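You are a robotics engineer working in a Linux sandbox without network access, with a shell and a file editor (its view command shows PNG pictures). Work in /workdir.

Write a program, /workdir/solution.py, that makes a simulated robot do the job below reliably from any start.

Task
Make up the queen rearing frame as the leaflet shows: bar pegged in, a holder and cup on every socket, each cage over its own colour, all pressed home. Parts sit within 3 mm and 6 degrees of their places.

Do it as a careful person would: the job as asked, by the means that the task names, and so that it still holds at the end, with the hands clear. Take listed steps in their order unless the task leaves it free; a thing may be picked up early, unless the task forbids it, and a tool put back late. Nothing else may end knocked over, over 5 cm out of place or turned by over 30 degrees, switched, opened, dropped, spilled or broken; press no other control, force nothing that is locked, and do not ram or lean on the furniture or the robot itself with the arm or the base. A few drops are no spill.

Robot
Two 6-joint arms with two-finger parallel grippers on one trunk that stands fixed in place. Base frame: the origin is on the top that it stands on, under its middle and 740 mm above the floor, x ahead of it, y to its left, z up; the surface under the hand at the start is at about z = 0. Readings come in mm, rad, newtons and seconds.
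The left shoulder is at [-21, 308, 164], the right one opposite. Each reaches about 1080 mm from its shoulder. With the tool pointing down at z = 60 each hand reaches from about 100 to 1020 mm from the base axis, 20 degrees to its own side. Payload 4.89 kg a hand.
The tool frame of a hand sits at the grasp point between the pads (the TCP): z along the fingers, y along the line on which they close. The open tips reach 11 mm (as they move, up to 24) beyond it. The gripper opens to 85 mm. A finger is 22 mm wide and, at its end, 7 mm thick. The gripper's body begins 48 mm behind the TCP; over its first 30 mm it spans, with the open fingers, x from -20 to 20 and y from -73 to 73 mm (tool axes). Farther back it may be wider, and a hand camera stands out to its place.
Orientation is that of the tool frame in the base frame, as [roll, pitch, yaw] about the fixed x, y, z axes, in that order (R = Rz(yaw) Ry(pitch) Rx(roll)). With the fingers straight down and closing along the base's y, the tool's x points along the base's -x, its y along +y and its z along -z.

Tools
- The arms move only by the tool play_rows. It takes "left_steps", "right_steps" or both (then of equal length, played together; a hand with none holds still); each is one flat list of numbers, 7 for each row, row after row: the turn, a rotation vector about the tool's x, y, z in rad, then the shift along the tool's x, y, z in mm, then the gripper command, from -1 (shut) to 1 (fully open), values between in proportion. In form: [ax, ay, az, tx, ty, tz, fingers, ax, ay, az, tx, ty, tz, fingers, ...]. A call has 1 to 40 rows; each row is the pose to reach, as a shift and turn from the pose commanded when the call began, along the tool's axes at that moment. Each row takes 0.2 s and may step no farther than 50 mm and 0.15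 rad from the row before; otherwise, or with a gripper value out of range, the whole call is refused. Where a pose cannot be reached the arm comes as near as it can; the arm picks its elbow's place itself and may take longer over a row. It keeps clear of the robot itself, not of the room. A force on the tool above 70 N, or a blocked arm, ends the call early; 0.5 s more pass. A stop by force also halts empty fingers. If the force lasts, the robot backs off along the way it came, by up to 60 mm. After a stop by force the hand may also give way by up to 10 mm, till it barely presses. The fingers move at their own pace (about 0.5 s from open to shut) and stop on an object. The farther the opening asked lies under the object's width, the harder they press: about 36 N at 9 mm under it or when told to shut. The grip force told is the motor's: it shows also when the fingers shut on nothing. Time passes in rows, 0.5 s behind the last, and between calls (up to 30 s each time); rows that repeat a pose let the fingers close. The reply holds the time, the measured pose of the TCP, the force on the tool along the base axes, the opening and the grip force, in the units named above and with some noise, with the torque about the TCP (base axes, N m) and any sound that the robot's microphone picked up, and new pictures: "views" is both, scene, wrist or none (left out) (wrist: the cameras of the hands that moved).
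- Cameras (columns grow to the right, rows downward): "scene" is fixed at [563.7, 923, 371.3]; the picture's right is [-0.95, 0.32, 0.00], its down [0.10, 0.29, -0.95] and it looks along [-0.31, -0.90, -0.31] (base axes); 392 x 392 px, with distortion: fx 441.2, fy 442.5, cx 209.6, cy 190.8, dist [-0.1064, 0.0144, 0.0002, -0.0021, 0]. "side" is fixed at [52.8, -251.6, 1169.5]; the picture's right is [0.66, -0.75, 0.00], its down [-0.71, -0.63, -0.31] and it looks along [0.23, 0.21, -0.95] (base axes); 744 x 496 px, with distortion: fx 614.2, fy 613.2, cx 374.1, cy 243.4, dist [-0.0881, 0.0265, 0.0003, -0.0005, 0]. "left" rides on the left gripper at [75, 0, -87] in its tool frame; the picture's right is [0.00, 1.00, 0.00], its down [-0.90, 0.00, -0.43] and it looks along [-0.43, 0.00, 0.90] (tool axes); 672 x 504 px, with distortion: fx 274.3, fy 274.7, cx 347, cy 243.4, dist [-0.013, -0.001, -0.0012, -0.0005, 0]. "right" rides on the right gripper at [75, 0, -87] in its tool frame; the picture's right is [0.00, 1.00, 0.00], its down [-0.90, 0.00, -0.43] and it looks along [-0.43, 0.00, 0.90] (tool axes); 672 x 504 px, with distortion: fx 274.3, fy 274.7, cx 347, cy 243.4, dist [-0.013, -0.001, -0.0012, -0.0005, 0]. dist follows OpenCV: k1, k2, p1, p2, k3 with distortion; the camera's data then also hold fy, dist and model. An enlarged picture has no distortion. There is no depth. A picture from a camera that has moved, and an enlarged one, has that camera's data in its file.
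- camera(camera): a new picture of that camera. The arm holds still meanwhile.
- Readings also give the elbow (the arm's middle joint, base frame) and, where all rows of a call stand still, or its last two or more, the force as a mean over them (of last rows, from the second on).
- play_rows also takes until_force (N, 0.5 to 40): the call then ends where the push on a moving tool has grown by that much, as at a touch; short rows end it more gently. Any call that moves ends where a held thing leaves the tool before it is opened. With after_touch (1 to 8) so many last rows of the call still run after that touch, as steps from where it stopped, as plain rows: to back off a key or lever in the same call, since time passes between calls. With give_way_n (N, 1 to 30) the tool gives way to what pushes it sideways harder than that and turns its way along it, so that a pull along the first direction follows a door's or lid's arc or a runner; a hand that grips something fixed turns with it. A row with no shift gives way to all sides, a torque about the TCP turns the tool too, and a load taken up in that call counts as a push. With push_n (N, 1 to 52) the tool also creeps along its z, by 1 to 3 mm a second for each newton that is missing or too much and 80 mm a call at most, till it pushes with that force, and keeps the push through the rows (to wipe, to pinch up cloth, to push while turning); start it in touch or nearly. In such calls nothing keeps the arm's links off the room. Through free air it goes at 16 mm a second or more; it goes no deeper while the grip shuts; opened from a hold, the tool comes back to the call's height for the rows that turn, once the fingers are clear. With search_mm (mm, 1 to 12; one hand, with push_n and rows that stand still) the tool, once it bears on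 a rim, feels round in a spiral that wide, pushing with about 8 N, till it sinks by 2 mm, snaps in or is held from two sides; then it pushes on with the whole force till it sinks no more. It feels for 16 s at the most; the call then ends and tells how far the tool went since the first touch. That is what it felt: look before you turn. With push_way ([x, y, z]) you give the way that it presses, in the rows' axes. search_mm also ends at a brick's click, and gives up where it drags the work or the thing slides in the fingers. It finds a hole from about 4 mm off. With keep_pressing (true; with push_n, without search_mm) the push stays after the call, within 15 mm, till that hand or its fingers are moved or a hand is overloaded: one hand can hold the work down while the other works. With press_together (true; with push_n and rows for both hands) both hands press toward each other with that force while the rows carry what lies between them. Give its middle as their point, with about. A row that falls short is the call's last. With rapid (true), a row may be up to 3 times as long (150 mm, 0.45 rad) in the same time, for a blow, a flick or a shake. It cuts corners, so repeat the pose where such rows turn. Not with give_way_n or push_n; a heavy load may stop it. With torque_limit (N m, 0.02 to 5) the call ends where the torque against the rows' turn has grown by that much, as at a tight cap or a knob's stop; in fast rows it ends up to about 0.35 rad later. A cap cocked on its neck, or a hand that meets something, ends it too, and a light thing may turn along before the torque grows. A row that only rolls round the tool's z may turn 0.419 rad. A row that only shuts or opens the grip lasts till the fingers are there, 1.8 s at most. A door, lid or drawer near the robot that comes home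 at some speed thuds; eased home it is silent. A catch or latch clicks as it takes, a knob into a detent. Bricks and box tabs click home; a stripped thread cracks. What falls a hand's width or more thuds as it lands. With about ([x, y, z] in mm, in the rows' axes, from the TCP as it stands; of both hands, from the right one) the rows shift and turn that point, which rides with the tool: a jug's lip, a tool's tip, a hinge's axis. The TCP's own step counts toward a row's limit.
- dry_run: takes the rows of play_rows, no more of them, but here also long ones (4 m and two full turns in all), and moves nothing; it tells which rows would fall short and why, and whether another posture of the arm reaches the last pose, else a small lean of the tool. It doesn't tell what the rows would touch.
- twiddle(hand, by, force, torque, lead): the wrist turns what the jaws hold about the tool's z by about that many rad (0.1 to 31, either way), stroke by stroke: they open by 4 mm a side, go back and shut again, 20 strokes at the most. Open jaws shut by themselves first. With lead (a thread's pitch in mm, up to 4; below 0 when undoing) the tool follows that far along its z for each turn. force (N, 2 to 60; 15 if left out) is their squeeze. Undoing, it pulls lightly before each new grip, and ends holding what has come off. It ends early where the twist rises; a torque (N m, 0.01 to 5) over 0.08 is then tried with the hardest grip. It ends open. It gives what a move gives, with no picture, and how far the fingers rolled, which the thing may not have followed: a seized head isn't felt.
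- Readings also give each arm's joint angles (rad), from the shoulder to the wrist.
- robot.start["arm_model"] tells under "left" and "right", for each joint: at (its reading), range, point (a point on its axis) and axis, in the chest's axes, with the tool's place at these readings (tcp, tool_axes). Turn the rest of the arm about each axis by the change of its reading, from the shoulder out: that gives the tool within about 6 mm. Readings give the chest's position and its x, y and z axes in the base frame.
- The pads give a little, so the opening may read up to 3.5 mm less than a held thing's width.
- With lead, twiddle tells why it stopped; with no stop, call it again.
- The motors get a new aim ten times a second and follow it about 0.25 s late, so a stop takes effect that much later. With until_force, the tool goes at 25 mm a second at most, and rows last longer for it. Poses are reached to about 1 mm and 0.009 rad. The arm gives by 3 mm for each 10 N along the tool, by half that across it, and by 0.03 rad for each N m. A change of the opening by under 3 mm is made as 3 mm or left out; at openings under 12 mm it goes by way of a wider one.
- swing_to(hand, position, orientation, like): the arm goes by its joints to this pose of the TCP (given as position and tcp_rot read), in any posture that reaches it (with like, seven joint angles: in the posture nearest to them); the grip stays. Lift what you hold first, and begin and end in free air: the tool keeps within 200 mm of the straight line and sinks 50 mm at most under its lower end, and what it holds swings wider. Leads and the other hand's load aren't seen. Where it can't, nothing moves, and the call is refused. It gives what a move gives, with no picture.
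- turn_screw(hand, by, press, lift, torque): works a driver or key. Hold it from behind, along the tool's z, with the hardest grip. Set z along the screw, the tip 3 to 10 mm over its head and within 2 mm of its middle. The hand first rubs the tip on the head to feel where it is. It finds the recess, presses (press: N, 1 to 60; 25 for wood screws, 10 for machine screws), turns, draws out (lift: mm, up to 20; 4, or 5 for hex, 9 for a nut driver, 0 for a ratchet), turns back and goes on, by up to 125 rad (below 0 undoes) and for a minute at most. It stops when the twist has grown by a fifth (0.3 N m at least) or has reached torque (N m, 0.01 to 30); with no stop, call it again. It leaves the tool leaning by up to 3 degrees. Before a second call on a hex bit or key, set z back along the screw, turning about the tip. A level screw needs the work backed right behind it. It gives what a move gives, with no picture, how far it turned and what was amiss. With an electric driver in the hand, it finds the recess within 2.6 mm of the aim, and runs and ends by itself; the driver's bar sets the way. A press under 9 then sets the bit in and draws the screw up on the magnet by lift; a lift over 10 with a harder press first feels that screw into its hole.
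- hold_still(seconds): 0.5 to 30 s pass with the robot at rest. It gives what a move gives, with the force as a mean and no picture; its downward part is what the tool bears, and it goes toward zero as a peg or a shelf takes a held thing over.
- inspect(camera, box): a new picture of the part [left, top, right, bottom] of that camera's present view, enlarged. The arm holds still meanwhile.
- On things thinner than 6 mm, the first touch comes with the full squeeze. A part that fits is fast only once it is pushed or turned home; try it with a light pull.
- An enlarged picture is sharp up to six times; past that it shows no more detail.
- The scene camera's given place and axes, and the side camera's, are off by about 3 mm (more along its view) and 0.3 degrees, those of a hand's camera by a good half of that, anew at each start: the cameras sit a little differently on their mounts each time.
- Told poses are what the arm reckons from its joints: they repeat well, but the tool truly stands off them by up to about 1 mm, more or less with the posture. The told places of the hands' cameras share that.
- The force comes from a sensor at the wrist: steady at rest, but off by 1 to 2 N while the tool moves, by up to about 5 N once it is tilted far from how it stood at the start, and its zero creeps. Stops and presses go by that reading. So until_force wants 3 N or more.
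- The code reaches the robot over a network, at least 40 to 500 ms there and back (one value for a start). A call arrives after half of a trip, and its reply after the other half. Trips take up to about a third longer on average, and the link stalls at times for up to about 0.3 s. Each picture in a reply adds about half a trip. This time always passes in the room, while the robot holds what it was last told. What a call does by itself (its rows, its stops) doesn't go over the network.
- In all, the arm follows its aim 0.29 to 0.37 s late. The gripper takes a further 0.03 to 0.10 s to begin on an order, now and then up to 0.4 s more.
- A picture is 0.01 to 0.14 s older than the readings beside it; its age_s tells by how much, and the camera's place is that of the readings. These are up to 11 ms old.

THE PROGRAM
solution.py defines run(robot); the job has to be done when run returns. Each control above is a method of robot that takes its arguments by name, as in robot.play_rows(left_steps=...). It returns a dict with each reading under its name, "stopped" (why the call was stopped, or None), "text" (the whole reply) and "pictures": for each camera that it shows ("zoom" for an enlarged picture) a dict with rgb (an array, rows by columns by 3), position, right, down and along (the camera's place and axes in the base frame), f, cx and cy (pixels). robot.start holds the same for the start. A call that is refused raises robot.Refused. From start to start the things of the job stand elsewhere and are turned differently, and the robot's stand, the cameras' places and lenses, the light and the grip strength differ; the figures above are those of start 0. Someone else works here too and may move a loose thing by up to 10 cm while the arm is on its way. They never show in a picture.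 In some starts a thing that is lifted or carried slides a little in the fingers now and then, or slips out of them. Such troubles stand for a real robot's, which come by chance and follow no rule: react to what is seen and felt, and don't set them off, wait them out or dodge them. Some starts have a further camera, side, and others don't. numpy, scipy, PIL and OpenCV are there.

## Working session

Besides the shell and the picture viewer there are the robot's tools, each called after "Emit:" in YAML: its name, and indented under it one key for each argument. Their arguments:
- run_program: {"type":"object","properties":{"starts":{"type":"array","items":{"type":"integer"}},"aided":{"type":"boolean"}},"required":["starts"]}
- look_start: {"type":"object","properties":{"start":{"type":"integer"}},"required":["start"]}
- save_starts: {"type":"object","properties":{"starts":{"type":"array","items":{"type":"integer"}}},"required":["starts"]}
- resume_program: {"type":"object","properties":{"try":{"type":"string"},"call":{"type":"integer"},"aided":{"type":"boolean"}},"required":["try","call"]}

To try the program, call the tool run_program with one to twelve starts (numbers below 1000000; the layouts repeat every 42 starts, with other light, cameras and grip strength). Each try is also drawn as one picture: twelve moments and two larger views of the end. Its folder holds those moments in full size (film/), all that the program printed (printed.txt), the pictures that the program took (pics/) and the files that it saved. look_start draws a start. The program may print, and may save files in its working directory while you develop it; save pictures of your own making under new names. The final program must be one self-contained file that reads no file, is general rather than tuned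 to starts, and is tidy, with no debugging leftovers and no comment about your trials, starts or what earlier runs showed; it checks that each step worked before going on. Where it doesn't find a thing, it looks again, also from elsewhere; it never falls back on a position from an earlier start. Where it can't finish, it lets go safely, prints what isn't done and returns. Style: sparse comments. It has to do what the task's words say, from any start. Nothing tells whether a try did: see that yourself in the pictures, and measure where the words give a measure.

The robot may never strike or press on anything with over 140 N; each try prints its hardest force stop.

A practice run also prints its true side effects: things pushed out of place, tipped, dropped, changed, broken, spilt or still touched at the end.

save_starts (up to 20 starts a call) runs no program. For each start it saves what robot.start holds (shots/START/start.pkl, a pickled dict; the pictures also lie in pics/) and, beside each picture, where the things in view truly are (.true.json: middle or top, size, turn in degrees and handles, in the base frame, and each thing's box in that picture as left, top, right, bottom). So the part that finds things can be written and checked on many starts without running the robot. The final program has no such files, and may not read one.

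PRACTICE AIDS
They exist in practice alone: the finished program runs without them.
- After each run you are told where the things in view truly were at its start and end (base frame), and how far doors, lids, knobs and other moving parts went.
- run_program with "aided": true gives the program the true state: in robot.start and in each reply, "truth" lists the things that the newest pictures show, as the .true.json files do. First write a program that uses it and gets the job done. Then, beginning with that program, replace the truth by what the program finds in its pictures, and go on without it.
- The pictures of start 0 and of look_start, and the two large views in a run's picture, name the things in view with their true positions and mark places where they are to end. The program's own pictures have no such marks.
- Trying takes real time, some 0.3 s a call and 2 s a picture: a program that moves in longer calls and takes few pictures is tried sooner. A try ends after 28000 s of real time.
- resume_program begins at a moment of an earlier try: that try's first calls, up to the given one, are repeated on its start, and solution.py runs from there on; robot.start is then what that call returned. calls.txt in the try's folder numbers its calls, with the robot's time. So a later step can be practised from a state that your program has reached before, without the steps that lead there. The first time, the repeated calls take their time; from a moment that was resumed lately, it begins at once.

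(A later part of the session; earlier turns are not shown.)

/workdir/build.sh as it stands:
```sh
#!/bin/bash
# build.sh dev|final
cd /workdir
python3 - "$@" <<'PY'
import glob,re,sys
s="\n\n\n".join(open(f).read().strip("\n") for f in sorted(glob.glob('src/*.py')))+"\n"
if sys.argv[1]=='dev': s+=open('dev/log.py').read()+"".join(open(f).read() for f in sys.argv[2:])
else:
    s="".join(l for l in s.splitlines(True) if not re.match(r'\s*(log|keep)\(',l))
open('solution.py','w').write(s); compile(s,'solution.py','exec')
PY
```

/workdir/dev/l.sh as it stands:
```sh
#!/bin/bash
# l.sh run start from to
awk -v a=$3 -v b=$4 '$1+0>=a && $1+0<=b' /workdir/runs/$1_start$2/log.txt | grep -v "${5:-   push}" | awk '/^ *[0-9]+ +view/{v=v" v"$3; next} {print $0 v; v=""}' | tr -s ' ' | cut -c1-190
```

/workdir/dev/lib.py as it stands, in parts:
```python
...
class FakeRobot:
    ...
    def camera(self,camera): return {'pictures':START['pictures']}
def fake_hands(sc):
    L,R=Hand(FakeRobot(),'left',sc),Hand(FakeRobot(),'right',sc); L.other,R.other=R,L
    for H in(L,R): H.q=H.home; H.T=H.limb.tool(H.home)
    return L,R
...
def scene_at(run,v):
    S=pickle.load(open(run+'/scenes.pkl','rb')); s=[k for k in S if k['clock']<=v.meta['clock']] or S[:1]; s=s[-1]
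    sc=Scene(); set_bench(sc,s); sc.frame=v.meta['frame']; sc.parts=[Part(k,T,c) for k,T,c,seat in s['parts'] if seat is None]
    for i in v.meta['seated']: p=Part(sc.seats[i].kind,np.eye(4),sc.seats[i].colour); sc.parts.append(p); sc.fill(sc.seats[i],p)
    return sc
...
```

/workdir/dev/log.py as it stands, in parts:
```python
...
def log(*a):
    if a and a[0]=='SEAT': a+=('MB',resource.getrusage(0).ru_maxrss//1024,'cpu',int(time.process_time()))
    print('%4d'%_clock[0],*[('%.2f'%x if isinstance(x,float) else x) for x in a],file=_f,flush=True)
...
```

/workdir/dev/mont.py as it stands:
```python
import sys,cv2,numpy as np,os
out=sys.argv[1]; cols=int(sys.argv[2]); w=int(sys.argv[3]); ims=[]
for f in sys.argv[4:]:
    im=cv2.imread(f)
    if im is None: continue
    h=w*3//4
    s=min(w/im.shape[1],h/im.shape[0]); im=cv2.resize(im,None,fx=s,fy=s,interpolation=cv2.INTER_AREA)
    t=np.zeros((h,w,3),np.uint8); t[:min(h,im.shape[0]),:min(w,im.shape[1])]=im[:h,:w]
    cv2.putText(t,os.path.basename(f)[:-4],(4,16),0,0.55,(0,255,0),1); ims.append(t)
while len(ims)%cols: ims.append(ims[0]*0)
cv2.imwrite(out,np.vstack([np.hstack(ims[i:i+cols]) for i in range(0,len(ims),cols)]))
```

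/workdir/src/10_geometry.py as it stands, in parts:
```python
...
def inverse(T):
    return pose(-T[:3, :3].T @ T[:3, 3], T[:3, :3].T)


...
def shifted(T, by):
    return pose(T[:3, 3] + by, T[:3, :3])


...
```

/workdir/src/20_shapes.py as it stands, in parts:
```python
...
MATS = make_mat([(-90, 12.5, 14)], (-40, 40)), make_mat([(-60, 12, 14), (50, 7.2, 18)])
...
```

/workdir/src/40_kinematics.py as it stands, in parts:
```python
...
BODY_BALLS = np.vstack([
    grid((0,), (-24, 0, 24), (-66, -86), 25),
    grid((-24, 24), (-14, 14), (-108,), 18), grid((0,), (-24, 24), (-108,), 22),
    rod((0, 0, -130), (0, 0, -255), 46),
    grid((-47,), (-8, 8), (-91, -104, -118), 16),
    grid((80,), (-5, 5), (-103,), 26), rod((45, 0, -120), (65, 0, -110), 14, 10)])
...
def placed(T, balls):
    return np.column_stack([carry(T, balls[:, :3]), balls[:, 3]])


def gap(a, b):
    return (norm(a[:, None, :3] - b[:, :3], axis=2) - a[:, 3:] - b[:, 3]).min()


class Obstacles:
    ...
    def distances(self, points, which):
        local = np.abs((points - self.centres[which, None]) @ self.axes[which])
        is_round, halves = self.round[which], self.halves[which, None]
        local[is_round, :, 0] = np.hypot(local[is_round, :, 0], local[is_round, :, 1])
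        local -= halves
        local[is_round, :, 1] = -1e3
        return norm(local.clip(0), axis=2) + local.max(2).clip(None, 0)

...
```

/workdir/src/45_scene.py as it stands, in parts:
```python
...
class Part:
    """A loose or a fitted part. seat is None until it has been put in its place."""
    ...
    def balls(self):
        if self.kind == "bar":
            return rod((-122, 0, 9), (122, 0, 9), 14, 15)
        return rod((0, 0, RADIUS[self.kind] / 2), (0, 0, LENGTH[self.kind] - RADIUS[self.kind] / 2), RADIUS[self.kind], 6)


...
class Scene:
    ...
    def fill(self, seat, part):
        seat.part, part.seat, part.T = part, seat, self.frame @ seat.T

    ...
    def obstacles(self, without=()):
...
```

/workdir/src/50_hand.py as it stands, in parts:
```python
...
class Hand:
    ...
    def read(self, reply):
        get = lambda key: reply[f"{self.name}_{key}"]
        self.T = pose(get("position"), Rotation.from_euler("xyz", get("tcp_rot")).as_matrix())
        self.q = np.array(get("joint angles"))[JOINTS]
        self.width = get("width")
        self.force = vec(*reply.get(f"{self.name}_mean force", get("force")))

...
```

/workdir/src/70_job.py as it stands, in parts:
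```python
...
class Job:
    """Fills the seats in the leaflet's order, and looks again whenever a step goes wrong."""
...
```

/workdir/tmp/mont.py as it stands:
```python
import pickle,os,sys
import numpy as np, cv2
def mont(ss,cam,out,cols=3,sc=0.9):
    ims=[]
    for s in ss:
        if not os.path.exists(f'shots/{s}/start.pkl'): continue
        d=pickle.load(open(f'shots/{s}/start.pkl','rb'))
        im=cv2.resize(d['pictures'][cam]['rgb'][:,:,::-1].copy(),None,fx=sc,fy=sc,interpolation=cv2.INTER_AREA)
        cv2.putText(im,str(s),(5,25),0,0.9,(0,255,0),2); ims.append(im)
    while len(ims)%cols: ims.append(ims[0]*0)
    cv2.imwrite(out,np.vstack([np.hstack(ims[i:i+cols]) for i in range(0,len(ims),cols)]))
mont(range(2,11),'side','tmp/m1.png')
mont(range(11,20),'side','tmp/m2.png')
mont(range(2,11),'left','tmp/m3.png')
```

```bash
cd /workdir && ls runs | cut -c1-3 | sort | uniq -c | tail -16 | tr '\n' ' '; echo; cat runs/0{29,30,31,32,41}_*/log.txt | grep "SETBACK" | sed 's/^ *[0-9]* //' | sed 's/\(red\|blue\|green\|white\|yellow\) cage/cage/' | cut -c1-70 | sort | uniq -c | sort -rn; grep -l "SETBACK the bar is not" runs/*/log.txt; ls -d runs/0{26,29,30}_*
```

```text
      1 026       1 027       1 028       5 029       8 030      10 031      11 032       1 033       1 034       1 035       1 036       1 037       1 038       1 039       1 040      10 041 
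     25 SETBACK the holder lies where the fingers cannot take it
     15 SETBACK the cage is not where it was
     12 SETBACK the right hand met something
     11 SETBACK there is no room to take the peg
     11 SETBACK the cup is not where it was
     11 SETBACK the bar lies where the fingers cannot take it
     11 SETBACK no such part is to be seen
      9 SETBACK the peg lies where the fingers cannot take it
      9 SETBACK the holder is not in the fingers
      7 SETBACK the holder is not where it was
      7 SETBACK the frame is not where it was
      7 SETBACK the cage is not in the fingers
      5 SETBACK the peg is not where it was
      5 SETBACK the cup is not in the fingers
      4 SETBACK the right arm did not arrive: it fell short
      3 SETBACK the left hand met something
      3 SETBACK the left arm did not arrive: it fell short
      3 SETBACK the bar is not in the fingers
      2 SETBACK the holder sits badly in the fingers
      1 SETBACK the right hand fell short
      1 SETBACK the peg lies a little differently
      1 SETBACK the peg is not in the fingers
      1 SETBACK the peg does not go through its holes
      1 SETBACK the left hand fell short
      1 SETBACK the cup has moved in the fingers
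      1 SETBACK the cage is not in its place
      1 SETBACK the cage has moved in the fingers
      1 SETBACK the cage does not go in
      1 SETBACK the bar is not where it was
      1 SETBACK no free way for the right arm
      1 RECOVERY SETBACK the peg is not in the fingers
runs/029_start20/log.txt
runs/032_start17/log.txt
runs/041_start29/log.txt
runs/026_start33
runs/029_start0
runs/029_start12
runs/029_start2
runs/029_start20
runs/029_start33
runs/030_start12
runs/030_start14
runs/030_start20
runs/030_start3
runs/030_start33
runs/030_start40
runs/030_start6
runs/030_start8
```

```bash
cd /workdir && dev/l.sh 041 29 300 400; echo; dev/l.sh 041 29 1020 1110; echo;  dev/l.sh 041 34 1610 1700
```

```text
 307 follow [-1.2 0.4 0. ] 0.80 0.63 v72
 313 follow [ 0.2 -0. 0.1] 0.30 0.61 v73
 322 grip [-0. 0. -0.4] 19.80 [-0.6 0.1 -0.2]
 324 SETBACK the bar is not in the fingers
 328 bar [446.6 289.1 6.5] [ 0. -0. 1.] 0.70 v74 v75
 342 bar [447. 289.2 7.4] [ 0. -0. 1.] v76 v77
 342 SEAT the bar 2 MB 266 cpu 64
 342 direct 2.61
 342 pick bar [447.2 289.1 18.4] [ 0. -0. 1.] left tool [-0. 0. -1.] hold [-0. 0. -1.] [-2.5 -0. 26.8] open 9.00 short 0
 355 follow [ 0.2 -0.3 -0. ] 0.10 0.67 v78
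 361 follow [ 0. -0.3 -0. ] 0.20 0.61 v79
 368 grip [ 0.1 -0. 0.2] 19.80 [-0.7 1. 0. ]
 379 in hand [-0.3 -0.1 2. ] -0.90 0.55 v80
 379 wide [-0.3 -0.1 2. ] -0.90 0.65
 379 frame [0.3 0.5 0.3] -0.19 0.74 v81
 382 in hand [-0. -0.1 0.5] 0.10 0.56 v82
 382 wide [-0. -0.1 0.5] 0.10 0.66
 382 frame [0. 0.1 0.3] -0.00 0.75 v83
 390 in hand [-0.1 0.1 0.3] 0.30 0.55 v84
 390 wide [-0.1 0.1 0.3] 0.30 0.65
 400 bar [-1.2 -0.4 -0.3] [ 0.4 -0.1 0.2]

1041 patch white [408. 158.] 122 [('holder', 0.83, 0.81), ('cage', 0.0, 0.0)] v134 v135 v136 v137
1041 -> holder [409.1 158. 16. ] [-1. -0.1 0. ]
1041 SEAT the holder on yellow 2 MB 266 cpu 138
1041 direct 5.87
1041 pick holder [409.1 158. 16. ] [-1. -0.1 0. ] left tool [ 0.8 0.1 -0.5] hold [-0.5 -0. -0.9] [ 2.1 -0. 33.5] open 9.00 short 0.00
1049 follow [ 0.6 -0.3 0.2] 0.50 0.81 v138
1055 follow [0.2 0.1 0.1] 0.40 0.78 v139
1058 stopped: stopped in row 8 (left hand): the arm was blocked (forearm on somethin [388.3 152.9 45.9] [ 0.9 0.9 -2. ]
1058 short [390.5 155.2 31.3] [388.3 152.9 45.9] [ 0.7 0.7 2.6 4.1 2.3 -2.6] [ 0.9 0.9 -2. ]
1058 SETBACK the left hand met something
1061 SEAT the holder on yellow 3 MB 266 cpu 140
1061 direct 6.27
1061 direct inf
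1061 pick holder [409.8 157.8 16.3] [-1. -0.1 0. ] left tool [ 0.8 0.1 -0.6] hold [-0.6 -0. -0.8] [ 2.4 0. 31.9] open 9.00 short 2.00
1066 follow [-0.3 -0. 0.1] 0.20 0.74 v140
1071 follow [ 0.1 0. -0.1] 0.10 0.83 v141
1079 grip [ 0.6 0. -0.4] 16.00 [-0.5 1. 0.1]
1085 in hand [-0.1 -0. 0.1] -0.30 0.78 v142
1085 frame [-0.3 0.1 -0.5] -0.01 0.67 v143
1092 in hand [-0.3 0.1 0.1] -0.50 0.72 v144
1092 frame wide 2.50 0.56 [-1. -1.3 -1. ] 0.57
1092 frame wide 5 0.56 [-1.1 -6.9 -1. ] 0.38
1092 frame wide 8 0.56 [ -1.4 -11. -1.3] 0.33
1092 frame wide 12 0.56 [ -1.1 -13. -0.9] 0.35
1092 frame wide 4 0.56 [-1.3 -1. -0.8] 0.39
1092 frame [-0.2 -0.9 -0.6] 0.07 0.56

1629 PRESS cup -1.50 49.20 
1631 SEAT the cup on white 1 MB 263 cpu 178
1631 direct 8.96
1631 pick cup [ 552.7 -262.4 6. ] [ 1. -0. 0.] right tool [-0.9 0. -0.5] hold [-0.5 -0. -0.9] [-1.1 0. 32.1] open 9.00 short 2.00
1640 follow [ 0.4 -0.7 -0.1] 0.60 0.77 v182
1646 follow [-0. 0.3 -0.1] 0.20 0.79 v183
1649 stopped: stopped in row 8 (right hand): the arm was blocked (hand on something [ 567.6 -272.1 42.6] [-0.5 -2.1 -4.9]
1649 short [ 571.9 -263.1 22.8] [ 567.6 -272.1 42.6] [0. 0.9 1.2 1. 1.5 0. ] [-0.5 -2.1 -4.9]
1649 SETBACK the right hand met something
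1652 SEAT the cup on white 2 MB 263 cpu 179
1652 direct 11.24
1652 staging 6.90
1652 pick cup [ 553.1 -262.8 5.8] [ 1. -0. -0.] right tool [-0.8 0. -0.6] hold [-0.6 -0. -0.8] [-0.1 0. 30.4] open 9.00 short 0.00
1660 follow [ 0. -0.3 -0. ] 0.30 0.77 v184
1666 follow [ 0.1 0. -0.1] 0.10 0.81 v185
1675 grip [-0.8 -0. 0.1] 11.10 [-0.9 -2.7 -4.9]
1677 staging to [ 382.9 -166.3 35.2] [-0.2 0.6 -0.8]
```

```bash
cd /workdir && ls runs/041_start29 | head -20; grep -n "blocked" runs/041_start29/calls.txt runs/041_start34/calls.txt | cut -c1-400; grep -h "blocked" runs/0*/log.txt | sed 's/^ *//' | cut -c1-170; grep -l "blocked" runs/0*/log.txt; cat runs/041_start29/printed.txt
```

```text
calls.txt
film
film.png
log.txt
pics
printed.txt
scenes.pkl
solution.py
views.pkl
925       stopped: stopped in row 2 (left hand): the arm was blocked (forearm on somethin [460.6 278.1  45.6] [ 1.8  0.4 -1.9]
1058       stopped: stopped in row 8 (left hand): the arm was blocked (forearm on somethin [388.3 152.9  45.9] [ 0.9  0.9 -2. ]
1649       stopped: stopped in row 8 (right hand): the arm was blocked (hand on something  [ 567.6 -272.1   42.6] [-0.5 -2.1 -4.9]
runs/032_start7/log.txt
runs/041_start29/log.txt
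runs/041_start34/log.txt
the bar: the bar is not in the fingers; looking again
the holder on yellow: the left hand met something; looking again
the cage on red: the red cage is not in the fingers; looking again
the peg at the blue end: there is no room to take the peg; looking again
the peg at the blue end: there is no room to take the peg; looking again
the peg at the blue end: there is no room to take the peg; looking again
the peg at the blue end: there is no room to take the peg; looking again
the peg at the blue end: there is no room to take the peg; looking again
the peg at the blue end: there is no room to take the peg; looking again
the peg at the blue end: there is no room to take the peg; looking again
the peg at the blue end: there is no room to take the peg; looking again
the peg at the blue end: there is no room to take the peg; looking again
Not done: the peg at the blue end
```

```bash
cd /workdir && sed -n 1,3p runs/041_start29/calls.txt | cut -c1-300; awk '$0 ~ /105[5-9]\./' runs/041_start29/calls.txt | cut -c1-300 | head; dev/l.sh 032 7 900 935; cat > tmp/t50.py <<'E'
exec(open('/workdir/dev/lib.py').read())
for run,n in (('041_start29',139),('041_start34',183)):
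    V=pickle.load(open(f'runs/{run}/views.pkl','rb')); m=V[n]
    class v: meta=m
    sc=scene_at('runs/'+run,v); L,R=fake_hands(sc); H=L if m['hand']=='left' else R
    q=m['q'][m['hand']]; print(run,q,m['tool'][:3,3],m['tool'][:3,:3].T,'call',m['call'])
    ob=sc.obstacles()
    for name,b in zip(('upper','fore','wrist','body'),H.limb.balls(q)+[placed(m['tool'],BODY_BALLS)]):
        d=ob.distances(b[:,:3],np.arange(len(ob.round)))-b[:,3]; i,j=np.unravel_index(d.argmin(),d.shape)
        print(name,d.min().round(1),'ball',b[j],'obst',ob.centres[i],ob.halves[i])
    up,fo,wr=H.limb.balls(q); print('fore-upper',gap(fo[4:],up[:-6]), 'fore ends',fo[0],fo[-1],'wrist',wr[0],wr[-1], 'frame',sc.frame[:3,3],sc.frame[:3,0],'easel',sc.easel[:3,3])
E
python3 tmp/t50.py
```

```text
1 0.1 s camera
2 0.2 s camera
3 2.3 s play_rows
551 1055.1 s play_rows
552 1055.1 s inspect
553 1058.6 s play_rows
 901 patch white [480. 289.] 121 [('holder', 0.71, 0.92), ('cage', 0.0, 0.0)] v136
 901 -> holder [480.1 290.1 16.2] [-0.9 -0.5 0. ]
 901 SEAT the holder on yellow 2 MB 272 cpu 90
 901 direct 5.34
 901 pick holder [480.1 290.1 16.2] [-0.9 -0.5 0. ] left tool [ 0.7 0.4 -0.5] hold [-0.5 -0. -0.9] [ 2.1 -0. 33.5] open 9.00 short 0.00
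 916 follow [0.3 0.3 0.2] 1.00 0.86 v137
 921 follow [ 0.1 -0.1 0.2] 0.30 0.82 v138
 925 stopped: stopped in row 2 (left hand): the arm was blocked (forearm on somethin [460.6 278.1 45.6] [ 1.8 0.4 -1.9]
 925 short [463.3 281. 31.7] [460.6 278.1 45.6] [ 0.4 0.7 2.6 4.1 2.3 -2.6] [ 1.8 0.4 -1.9]
 925 SETBACK the left hand fell short
 929 SEAT the holder on yellow 3 MB 272 cpu 92
 929 direct 6.23
 929 direct inf
 929 pick holder [480.4 290.3 16.6] [-0.9 -0.5 0. ] left tool [ 0.7 0.4 -0.6] hold [-0.6 -0. -0.8] [ 2.4 -0. 31.9] open 9.00 short 2.00
 933 follow [-0.1 -0. 0.1] 0.00 0.80 v139
041_start29 [ 0.73  0.72  2.57  4.12  2.29 -2.6 ] [390.7 155.   45.1] [[ 0.51  0.07  0.86]
 [ 0.13 -0.99 -0.  ]
 [ 0.85  0.12 -0.51]] call 550
upper -89.9 ball [ 59.8 419.9 164.1  64. ] obst [ 59.8 419.9 109.5] [102.  102.   80.5]
fore 39.0 ball [219.37 266.82  95.68  44.  ] obst [239.56 285.24   7.  ] [12.5 12.5  7. ]
wrist 35.7 ball [232.08 280.94  95.68  46.  ] obst [239.56 285.24   7.  ] [12.5 12.5  7. ]
body 28.2 ball [290.48 133.37  51.55  16.  ] obst [329.18 184.9    3.65] [145.   140.     3.65]
fore-upper 53.2054100512494 fore ends [263.62 226.98 483.34  44.  ] [219.37 266.82  95.68  44.  ] wrist [232.08 280.94  95.68  46.  ] [184.82 127.03 169.14  46.  ] frame [ 320.99 -121.99    0.  ] [-0.01 -1.    0.  ] easel [ 490.09 -120.56    0.  ]
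041_start34 [0.03 0.89 1.18 1.03 1.53 0.03] [ 571.5 -263.3   36.8] [[-0.5   0.01  0.86]
 [ 0.02  1.   -0.  ]
 [-0.86  0.01 -0.5 ]] call 860
upper -89.9 ball [  59.8 -420.1  164.1   64. ] obst [  59.8 -420.1  109.5] [102.  102.   80.5]
fore 201.9 ball [ 733.82 -395.57  245.19   44.  ] obst [   0.      0.   -100.35] [2000.   2000.     99.65]
wrist 113.6 ball [ 780.95 -267.3   158.85   46.  ] obst [   0.      0.   -100.35] [2000.   2000.     99.65]
body 26.6 ball [ 673.93 -257.22   41.9    16.  ] obst [   0.      0.   -100.35] [2000.   2000.     99.65]
fore-upper 73.46962515144983 fore ends [ 389.23 -404.53  432.26   44.  ] [ 733.82 -395.57  245.19   44.  ] wrist [ 734.32 -414.56  245.19   46.  ] [ 780.95 -267.3   158.85   46.  ] frame [369.9  129.27   0.  ] [-0. -1.  0.] easel [538.76 131.31   0.  ]
```

View /workdir/runs/041_start34/film.png

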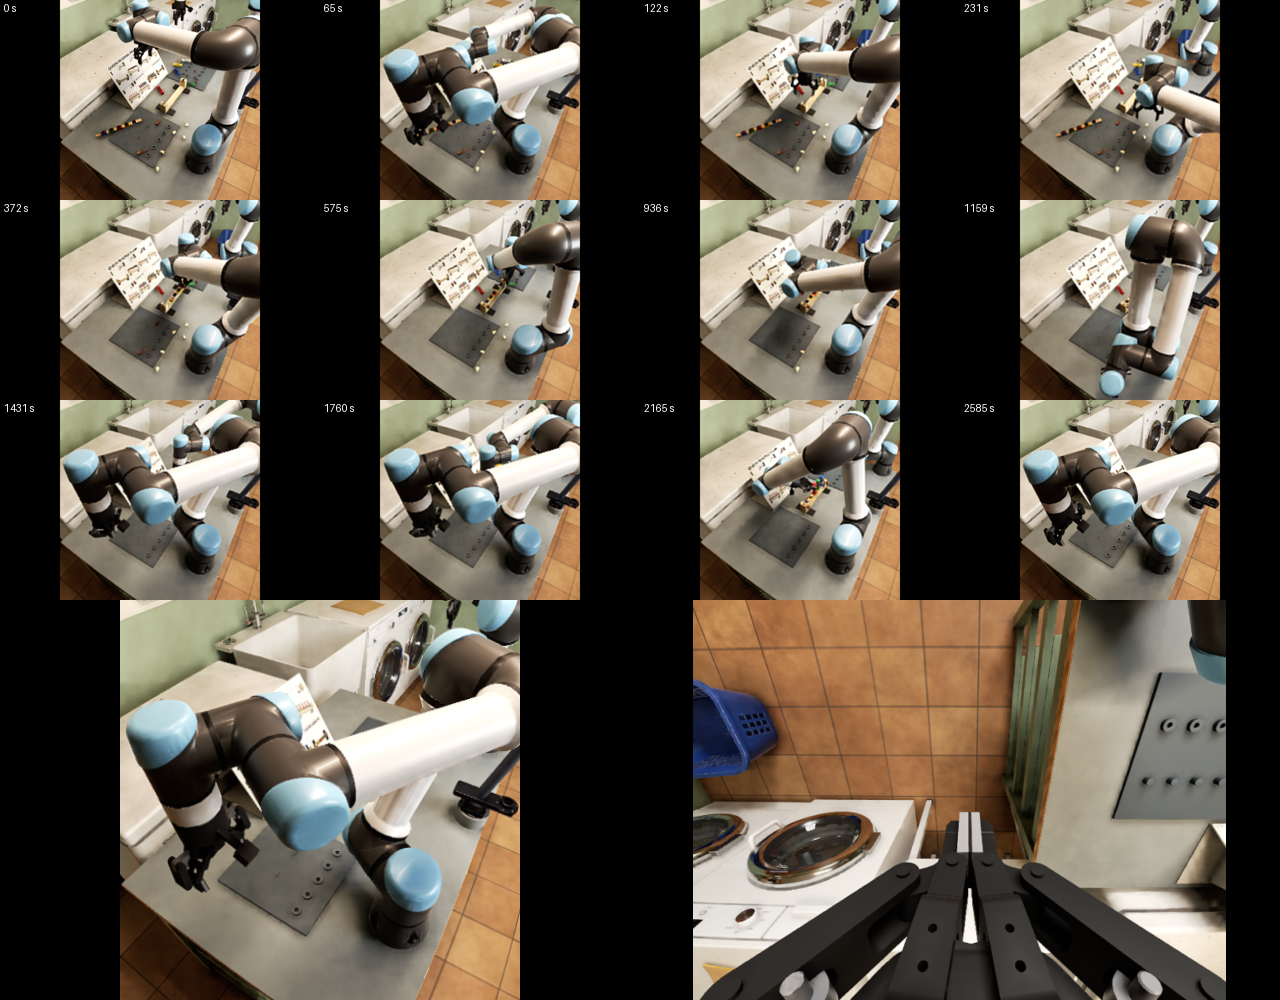

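```bash
cd /workdir && cat dev/e42.py; cat tmp/r.py; ls runs/041_start34/film; ls shots/34/pics; grep -n "TABLE\b" src/*.py | head
```

```text
def restore(robot,run):
    job=Job(robot); sc=job.scene; run='/workdir/runs/'+run
    S=pickle.load(open(run+'/scenes.pkl','rb')); V=[m for m in pickle.load(open(run+'/views.pkl','rb')) if m['clock']<=robot.start['clock']+1]
    s=[k for k in S if k['clock']<=robot.start['clock']][-1]
    sc.bench,sc.easel,sc.mats,sc.frame=s['bench'],s['easel'],dict(zip(MATS,s['mats'])),V[-1]['frame']
    for h in job.hands: h.mount=[m for m in V if m['hand']==h.name][-1]['mount']
    for i in V[-1]['seated']: p=Part(sc.seats[i].kind,np.eye(4),sc.seats[i].colour); sc.parts.append(p); sc.fill(sc.seats[i],p)
    return job
def run(robot):
    job=restore(robot,RUN)
    for seat in job.scene.seats[2:0:-1]:
        for i in range(10):
            try:
                off=job.standing(seat)
                log('   LOOKED',seat.name,_pegs)
                if i%2==1: job.tap_peg(min(job.hands,key=lambda h:h.parked),seat,0)
                else: job.pinch_peg(seat)
            except Setback as e: log('SETBACK',e)
RUN="032_start7"
00_0s.png
01_65s.png
02_122s.png
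03_231s.png
04_372s.png
05_575s.png
06_936s.png
07_1159s.png
08_1431s.png
09_1760s.png
10_2165s.png
11_2585s.png
000_left.json
000_left.png
000_left.true.json
000_right.json
000_right.png
000_right.true.json
000_scene.json
000_scene.png
000_scene.true.json
000_side.json
000_side.png
000_side.true.json
src/20_shapes.py:103:TABLE = (-416, -590), (355, 590)
src/45_scene.py:148:        top = [(x, y, 0) for x, y in itertools.product(*zip(*TABLE))]
src/45_scene.py:209:        self.corners = carry(scene.bench, [(*corner, 0) for corner in TABLE])[:, :2]
```

```bash
cd /workdir && python3 dev/mont.py tmp/a.png 7 230 $(for i in $(seq 0 41); do [ -f shots/$i/pics/000_scene.png ] && echo shots/$i/pics/000_scene.png; done)
```

```text
(no output)
```

View /workdir/tmp/a.png

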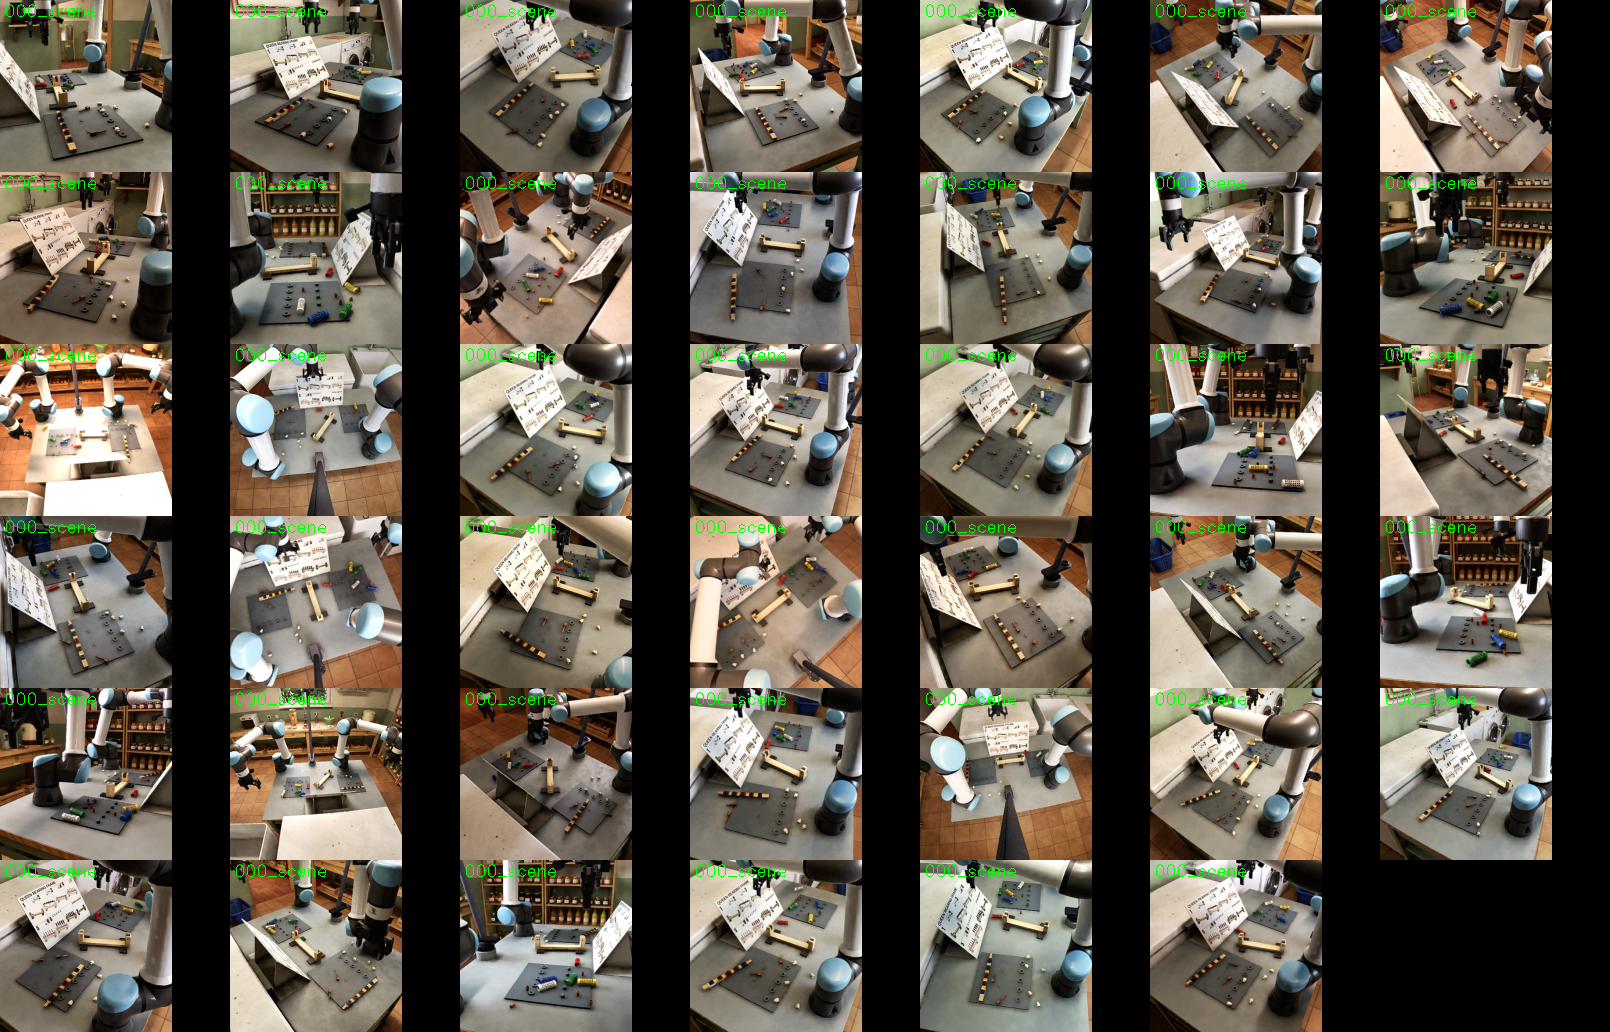

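```bash
cd /workdir && cp -r src tmp/src_v5
cat > dev/restore.py <<'E'
def restore(robot,run):
    job=Job(robot); sc=job.scene; run='/workdir/runs/'+run
    S=pickle.load(open(run+'/scenes.pkl','rb')); V=[m for m in pickle.load(open(run+'/views.pkl','rb')) if m['clock']<=robot.start['clock']+1]
    s=[k for k in S if k['clock']<=robot.start['clock']+1][-1]
    sc.bench,sc.easel,sc.mats,sc.frame=s['bench'],s['easel'],dict(zip(MATS,s['mats'])),V[-1]['frame']
    for h in job.hands: h.mount=[m for m in V if m['hand']==h.name][-1]['mount']
    for i in V[-1]['seated']: p=Part(sc.seats[i].kind,np.eye(4),sc.seats[i].colour); sc.parts.append(p); sc.fill(sc.seats[i],p)
    job.stock=[Part(k,T,c) for k,T,c,seat in s['parts'] if seat is None]
    job.sight.surveys=1
    return job
E
cat > dev/e43.py <<'E'
def run(robot):
    job=restore(robot,'041_start29'); h=job.hands[0]
    play=robot.play_rows
    def snap(n):
        for c in ('scene','side'):
            try:
                r=robot.camera(camera=c); cv2.imwrite(f'{n}_{c}.png',r['pictures'][c]['rgb'][:,:,::-1])
            except Exception as e: log(e)
    snap('a')
    for i in range(3):
        back=inverse(h.T); G=shifted(h.T,-4*Z)
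        r=robot.play_rows(left_steps=[float(v) for v in (0,0,0,*(back@G)[:3,3],-0.4)]*3); h.read(r); log(r['text'][:900])
        if r['stopped']: break
    snap('b')
E
./build.sh dev dev/restore.py dev/e43.py
```

```text
(no output)
```

Emit:
resume_program:
  try: "041_start29"
  call: 552

```text
start 29: the program ran to its end; ended at 1060 s after 9 calls; force stops 0; side effects: none; picture: runs/042_start29/film.png
truly, at the start (base frame, mm): rearing frame middle [320.0, -120.0, 41.0], turned -90.0 degrees; cell bar middle [441.0, 292.0, 19.0], turned 62.0 degrees; locking peg middle [258.0, 103.0, 17.0], turned 39.0 degrees; locking peg middle [421.0, 120.0, 15.0], turned 116.0 degrees; cell cup middle [252.0, -359.0, 17.0], turned -67.0 degrees; cell cup middle [325.0, -451.0, 17.0], turned -14.0 degrees; cell cup middle [288.0, -356.0, 17.0], turned 90.0 degrees; cell cup middle [417.0, -441.0, 17.0], turned 57.0 degrees; cell cup middle [297.0, -417.0, 17.0], turned -39.0 degrees; cup holder middle [65.0, 275.0, 8.0], turned -32.0 degrees; queen cage middle [277.0, -554.0, 20.0], turned 3.0 degrees; queen cage middle [460.0, -368.0, 20.0], turned 176.0 degrees; cup holder middle [188.0, 6.0, 8.0], turned 149.0 degrees; queen cage middle [422.0, -151.0, 12.0], turned 89.0 degrees; cup holder middle [194.0, 178.0, 16.0], turned 180.0 degrees; queen cage middle [275.0, -501.0, 20.0], turned -13.0 degrees
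truly, at the end (base frame, mm): rearing frame middle [322.0, -122.0, 41.0], turned -91.0 degrees; cell bar middle [321.0, -122.0, 61.0], turned -91.0 degrees; locking peg middle [316.0, 0.0, 66.0], turned -91.0 degrees; locking peg middle [312.0, -243.0, 66.0], turned -91.0 degrees; cell cup middle [252.0, -359.0, 17.0], turned -67.0 degrees; cell cup middle [325.0, -451.0, 17.0], turned -14.0 degrees; cell cup middle [288.0, -356.0, 17.0], turned 90.0 degrees; cell cup middle [417.0, -441.0, 17.0], turned 57.0 degrees; cell cup middle [297.0, -417.0, 17.0], turned -39.0 degrees; cup holder middle [65.0, 275.0, 8.0], turned -32.0 degrees; queen cage middle [277.0, -554.0, 20.0], turned 3.0 degrees; cup holder middle [409.0, 158.0, 16.0], turned -82.0 degrees; queen cage middle [460.0, -368.0, 20.0], turned 176.0 degrees; cup holder middle [320.0, -166.0, 76.0], turned -61.0 degrees; queen cage middle [422.0, -151.0, 12.0], turned 89.0 degrees; cup holder middle [320.0, -210.0, 76.0], turned 69.0 degrees
```

```bash
cd /workdir && cat runs/042_start29/log.txt | cut -c1-700; ls runs/042_start29; python3 dev/mont.py tmp/a.png 2 700 runs/042_start29/b_*.png
```

```text
   0 clock: 1057.1
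left_position: [390.6, 155.0, 41.2]
left_tcp_rot: [-3.141, -1.034, 0.133]
left_force: [0.7, 1.9, -0.4]
left_mean force: [0.58, 1.78, -0.41]
left_ft_torque: [-0.06, -0.05, -0.24]
left_width: 25.0
left_grip_force: 0.0
left_joint angles: [0.733, 0.74, 0.0, 2.569, 4.136, 2.286, -2.599]
left_elbow: [268.0, 223.0, 478.0]
right_position: [339.1, -640.0, 328.7]
right_tcp_rot: [3.138, 0.0, 3.14]
right_force: [0.4, 1.5, 0.7]
right_mean force: [0.49, 1.47, 0.63]
right_ft_torque: [-0.22, 0.03, -0.01]
right_width: 0.0
right_grip_force: 29.3
right_joint angles: [-1.056, -0.391, 0.0, 1.925, 1.531, 1.569, -1.054]
right_elbow: [-13.8, -276.1, 557.1]
left joints allow a turn about the tool's z of: [0.349, -5.585]
chest position: [-0.1, 0.1, 163.9]
chest axes: [[1.0, 0.0, 0.0], [0.0, 1.0, 0.0], [0.0, 0.0, 1.0]]
   0 clock: 1058.5
left_position: [390.8, 154.9, 36.9]
left_tcp_rot: [-3.14, -1.034, 0.133]
left_force: [0.5, 1.7, -0.6]
left_mean force: [0.31, 1.57, -0.35]
left_ft_torque: [-0.04, -0.09, -0.21]
left_width: 25.0
left_grip_force: 0.1
left_joint angles: [0.733, 0.757, 0.0, 2.566, 4.15, 2.286, -2.599]
left_elbow: [271.9, 219.0, 473.1]
right_position: [339.1, -640.0, 328.7]
right_tcp_rot: [3.138, 0.0, 3.14]
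right_force: [0.5, 1.5, 0.8]
right_mean force: [0.48, 1.49, 0.67]
right_ft_torque: [-0.21, 0.05, -0.02]
right_width: 0.0
right_grip_force: 29.5
right_joint angles: [-1.056, -0.391, 0.0, 1.925, 1.531, 1.569, -1.054]
right_elbow: [-13.8, -276.1, 557.1]
left joints allow a turn about the tool's z of: [0.349, -5.585]
chest position: [-0.1, 0.1, 163.9]
chest axes: [[1.0, 0.0, 0.0], [0.0, 1.0, 0.0], [0.0, 0.0, 1.0]]
   0 clock: 1059.9
left_position: [390.7, 154.9, 33.6]
left_tcp_rot: [-3.141, -1.034, 0.133]
left_force: [-0.8, 1.4, -0.7]
left_mean force: [-0.29, 1.29, -0.57]
left_ft_torque: [0.0, -0.19, -0.19]
left_width: 25.0
left_grip_force: 0.1
left_joint angles: [0.733, 0.771, 0.0, 2.564, 4.163, 2.286, -2.599]
left_elbow: [275.9, 216.0, 469.1]
right_position: [339.1, -640.0, 328.7]
right_tcp_rot: [3.138, 0.0, 3.14]
right_force: [0.4, 1.5, 0.7]
right_mean force: [0.45, 1.5, 0.66]
right_ft_torque: [-0.22, 0.03, -0.02]
right_width: 0.0
right_grip_force: 29.5
right_joint angles: [-1.056, -0.391, 0.0, 1.925, 1.531, 1.569, -1.054]
right_elbow: [-13.8, -276.1, 557.1]
left joints allow a turn about the tool's z of: [0.349, -5.585]
chest position: [-0.1, 0.1, 163.9]
chest axes: [[1.0, 0.0, 0.0], [0.0, 1.0, 0.0], [0.0, 0.0, 1.0]]
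a_scene.png
a_side.png
b_scene.png
b_side.png
calls.txt
film
film.png
log.txt
pics
printed.txt
solution.py
```

View /workdir/tmp/a.png

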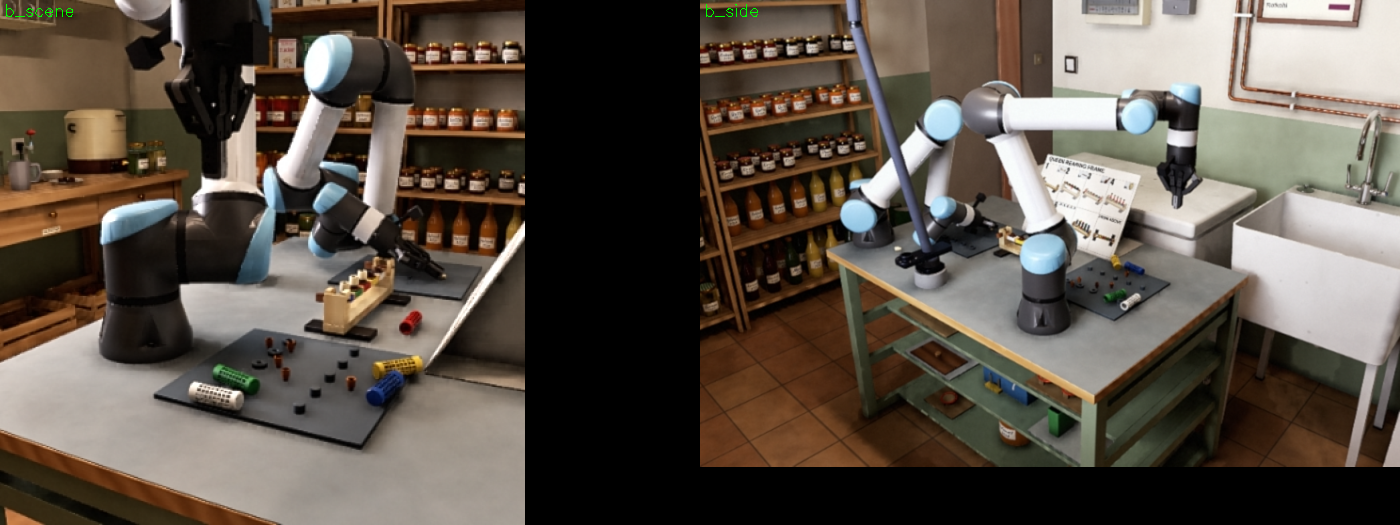

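```bash
cd /workdir && for k in "no such part" "cannot take it" "met something" "frame is not where"; do echo "$k:"; grep -c "$k" runs/0{29,30,31,32,41}_*/log.txt | grep -v ":0" | sed 's/runs.//;s/.log.txt//' | tr '\n' ' '; echo; done; for f in runs/0{31,32,41}_*/log.txt; do grep -B1 "is not in the fingers\|has moved in" $f | grep -v "^--" | tr -s ' ' | cut -c1-50 | paste - - | sed "s/^/${f:5:11} /"; done; sed -n 1,236p src/20_shapes.py | sed -n 85,236p
```

```text
no such part:
029_start12:8 030_start8:3 
cannot take it:
029_start12:16 029_start33:9 030_start40:1 030_start6:1 041_start32:9 041_start37:9 
met something:
029_start20:12 030_start8:1 041_start29:1 041_start34:1 
frame is not where:
029_start12:1 030_start12:1 030_start3:1 030_start6:1 030_start8:1 032_start21:1 032_start23:1 
031_start10 1847 staging to [299.2 25.9 26.2] [-0.7 0.2 -0.7]	1854 SETBACK the cup is not in the fingers
031_start18  785 grip [ 0.4 -0. -0.6] 15.60 [2. 0.6 0.6]	 787 SETBACK the holder is not in the fingers
031_start18  988 grip [-0.5 -0. 0.1] 16.10 [1.6 0.1 0.2]	 995 SETBACK the holder is not in the fingers
031_start18 1115 staging to [484.5 373.4 36.1] [-0. -0. -1.]	1118 SETBACK the holder is not in the fingers
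031_start24 1001 staging to [431.2 189.3 33.9] [ 0. -0. -1.]	1004 SETBACK the holder is not in the fingers
031_start24 1981 wide [ 0.1 -0.1 -0.5] -0.20 0.40	1981 SETBACK the red cage has moved in the fingers
032_start11 1006 staging to [484.2 285.3 36.5] [-0. 0. -1.]	1011 SETBACK the holder is not in the fingers
032_start13 1615 HEARD thud	1615 SETBACK the green cage is not in the fingers
032_start17  295 HEARD thud	 295 SETBACK the bar is not in the fingers
032_start17  325 grip [-0.7 0. 0.6] 20.10 [-0.3 -0.6 -0.2]	 327 SETBACK the bar is not in the fingers
032_start23 1246 staging to [477.4 286.8 35.5] [-0.2 -0.1 -1. 	1249 SETBACK the holder is not in the fingers
041_start29  322 grip [-0. 0. -0.4] 19.80 [-0.6 0.1 -0.2]	 324 SETBACK the bar is not in the fingers
041_start29 1898 grip [-0.1 -0. -0.1] 22.40 [-1.6 1.1 1.1]	1902 SETBACK the red cage is not in the fingers
041_start30 2007 grip [-0.7 -0. -0.5] 23.50 [-0.7 0.3 -2.9]	2011 SETBACK the yellow cage is not in the fingers
041_start39 1966 grip [ 0.6 -0. -0.1] 23.10 [0.3 1.1 0.3]	1967 SETBACK the white cage is not in the fingers
            below, above = (((ring - slope * Z) * (eye - centre - r * ring)).sum(1) > 0 for slope in slopes)
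            points.append(centre + r * ring[below != above])
            tangents.append(np.cross(Z, ring[below != above]))
        points, tangents = np.vstack(points), np.vstack(tangents)
        seen = ~self.hides(points, eye)
        return points[seen], tangents[seen]


# The frame's x runs to its narrow slot and the pegs enter from -y. The bar's x runs to its tongue.
# A small part's origin is the end that goes in first, and its z points back from there.
COLOURS = ("blue", "green", "red", "yellow", "white")
SOCKETS = (88.0, 44.0, 0.0, -44.0, -88.0)
POST_IN, POST_OUT, FRAME_END, FRAME_HALF, POST_TOP = 112.0, 132.5, 137.0, 18.5, 82.0
SLOT_FLOOR, RAIL_TOP, HOLE_X, HOLE_Z = 50.0, 25.8, 122.0, 66.6
SLOTS = (1, 6.5), (-1, 10.5)
SOCKET_TOP = 22.0

# The bench is the table; its origin lies midway between the two mats. The easel bears the leaflet.
TABLE = (-416, -590), (355, 590)
EASEL_PLACE, LEAFLET = 160.0, pose((0, 0, 2), turn(-np.pi / 3 * Y))
MAT_PLACES, MAT_HALF, MAT_TOP = (305, -305), (145, 140), 8.0
GRAZE = 0.7  # fingers may come this much nearer to the table and the mats than to other things


def make_mat(rows, rests=()):
    """A mat with rests for pegs and rows of five rings or studs, each given as (x, radius, top)."""
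    s = Shape(5.0)
    s.box((-MAT_HALF[0], -MAT_HALF[1], 0), (*MAT_HALF, MAT_TOP), edges=True)
    s.boxes = [((-MAT_HALF[0], -MAT_HALF[1], 0), (*MAT_HALF, MAT_TOP - GRAZE))] + [((11, y - 8, 0), (17, y + 8, 12.5)) for y in rests]
    for (x, radius, top), y in itertools.product(rows, range(-100, 101, 50)):
        s.circle((x, y, top), radius, pitch=1.5)
        s.barrels.append((radius, 0, top, (x, y)))
    return s


def make_leaflet():
    s = Shape(5.0)
    s.box((0, -212, -8), (308, 212, 0))
    s.line((0, -210, 0), (0, 210, 0))
    for y in (-210, 210):
        s.line((0, y, 0), (290, y, 0))
    return s


def make_frame():
    s = Shape(2.0)
    s.box((-FRAME_END, -FRAME_HALF, 12), (FRAME_END, FRAME_HALF, RAIL_TOP))
    for end, slot in SLOTS:
        inner, outer, wall = end * POST_IN, end * POST_OUT, end * FRAME_END
        s.box((end * 85, -60, 0), (end * 125, 60, 12))
        s.box((inner, -FRAME_HALF, RAIL_TOP), (outer, FRAME_HALF, SLOT_FLOOR))
        s.box((outer, -FRAME_HALF, RAIL_TOP), (wall, FRAME_HALF, 78))
        s.line((wall, -FRAME_HALF, 78), (wall, FRAME_HALF, 78))
        for side in (1, -1):
            y = side * FRAME_HALF
            s.box((inner, side * slot, SLOT_FLOOR), (outer, y, POST_TOP))
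            s.line((inner, y, POST_TOP), (outer, y, POST_TOP))
            s.line((inner, y, RAIL_TOP), (inner, y, POST_TOP))
            s.line((wall, y, 12), (wall, y, 78))
            s.line((outer, y, 78), (wall, y, 78))
            s.line((0, y, RAIL_TOP), (inner, y, RAIL_TOP))
            s.line((0, y, 12), (wall, y, 12))
            s.circle((end * HOLE_X, y, HOLE_Z), 3.6, X, Z)
            for x in (inner, outer):
                s.line((x, side * (slot + 3), POST_TOP), (x, y, POST_TOP))
    return s


def make_slots():
    s = make_frame()
    s.points, s.tangents = np.zeros((0, 3)), np.zeros((0, 3))
    for (end, slot), side in itertools.product(SLOTS, (1, -1)):
        inner, outer = end * POST_IN, end * POST_OUT
        s.line((inner, side * (slot + 3), POST_TOP), (outer, side * (slot + 3), POST_TOP))
        s.line((inner, side * slot, SLOT_FLOOR), (inner, side * slot, 74))
        s.line((inner, side * (slot + 3), POST_TOP), (inner, side * slot, 74))
    return s


def make_bar():
    s = Shape(1.6)
    s.box((-132, -10, 0), (109, 10, 12))
    s.box((109, -6, 0), (132, 6, 12))
    for z in (0, 12):
        s.line((-132, -10, z), (-132, 10, z))
        s.line((132, -6, z), (132, 6, z))
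        for side in (1, -1):
            s.line((109, 6 * side, z), (132, 6 * side, z))
            s.line((109, 6 * side, z), (109, 10 * side, z))
            s.line((-132, 10 * side, z), (-106, 10 * side, z))
    for side in (1, -1):
        s.line((-105, 10 * side, 0), (109, 10 * side, 0))
    for x in SOCKETS:
        s.box((x - 12, -10, 12), (x + 12, 10, 15))
        s.lathe([(15, 8.1), (SOCKET_TOP, 8.1)], (x, 0), outlined=False)
        s.circle((x, 0, SOCKET_TOP), 8.1)
        s.circle((x, 0, SOCKET_TOP), 6.2)
        for side in (1, -1):
            s.line((x + 17 * side, -10, 12), (x + 17 * side, 10, 12))
            s.line((x + 12 * side, -10, 15), (x + 12 * side, 10, 15))
            s.line((x - 12, 10 * side, 15), (x + 12, 10 * side, 15))
            s.line((x + 12 * side, 10, 12), (x + 22 * side, 10, 12))
            s.line((x + 12 * side, -10, 12), (x + 22 * side, -10, 12))
            for y in (-10, 10):
                s.line((x + 17 * side, y, 0), (x + 17 * side, y, 12))
    return s


def make_peg():
    s = Shape(1.0)
    s.box((-7, -7, 41), (7, 7, 59), edges=True)
    s.lathe([(0, 1.5), (5, 3), (41, 3)])
    s.circle((0, 0, 0), 1.5)
    return s


def make_holder():
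    s = Shape(0.8)
    s.lathe([(0, 4.0), (1.5, 5.0), (6.8, 5.0)])
    s.lathe([(6.8, 8.0), (19.8, 8.0), (21, 7.15)])
    for z, r in ((0, 4.0), (6.8, 8.0), (21, 7.15), (21, 5.15)):
        s.circle((0, 0, z), r)
    return s


def make_cup():
    s = Shape(0.7)
    s.lathe([(0, 3.0), (1.4, 4.0), (7, 4.0)])
    s.lathe([(7, 5.8), (17.1, 5.8)])
    for z, r in ((0, 3.0), (7, 5.8), (17.1, 5.8), (17.1, 4.5)):
        s.circle((0, 0, z), r)
    return s


def make_cage():
    s = Shape(1.2)
    s.lathe([(0, 11.75), (11.1, 11.75)])
    s.lathe([(11.1, 11.5), (59.9, 11.5)])
    s.lathe([(59.9, 11.75), (66.5, 11.75), (68, 10.7)])
    for z, r in ((0, 11.75), (0, 9.8), (68, 10.7)):
        s.circle((0, 0, z), r)
    for z in (11.1, 59.9):
        s.circle((0, 0, z), 11.75, pitch=0.6)
    return s


MATS = make_mat([(-90, 12.5, 14)], (-40, 40)), make_mat([(-60, 12, 14), (50, 7.2, 18)])
BOARD = make_leaflet()
FRAME, SLOT_EDGES, BAR = make_frame(), make_slots(), make_bar()
SHAPES = {"frame": FRAME, "bar": BAR, "peg": make_peg(), "holder": make_holder(), "cup": make_cup(), "cage": make_cage()}

sed: -e expression #1, char 17: unknown option to 's'
sed: -e expression #1, char 17: unknown option to 's'
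sed: -e expression #1, char 17: unknown option to 's'
sed: -e expression #1, char 17: unknown option to 's'
sed: -e expression #1, char 17: unknown option to 's'
```

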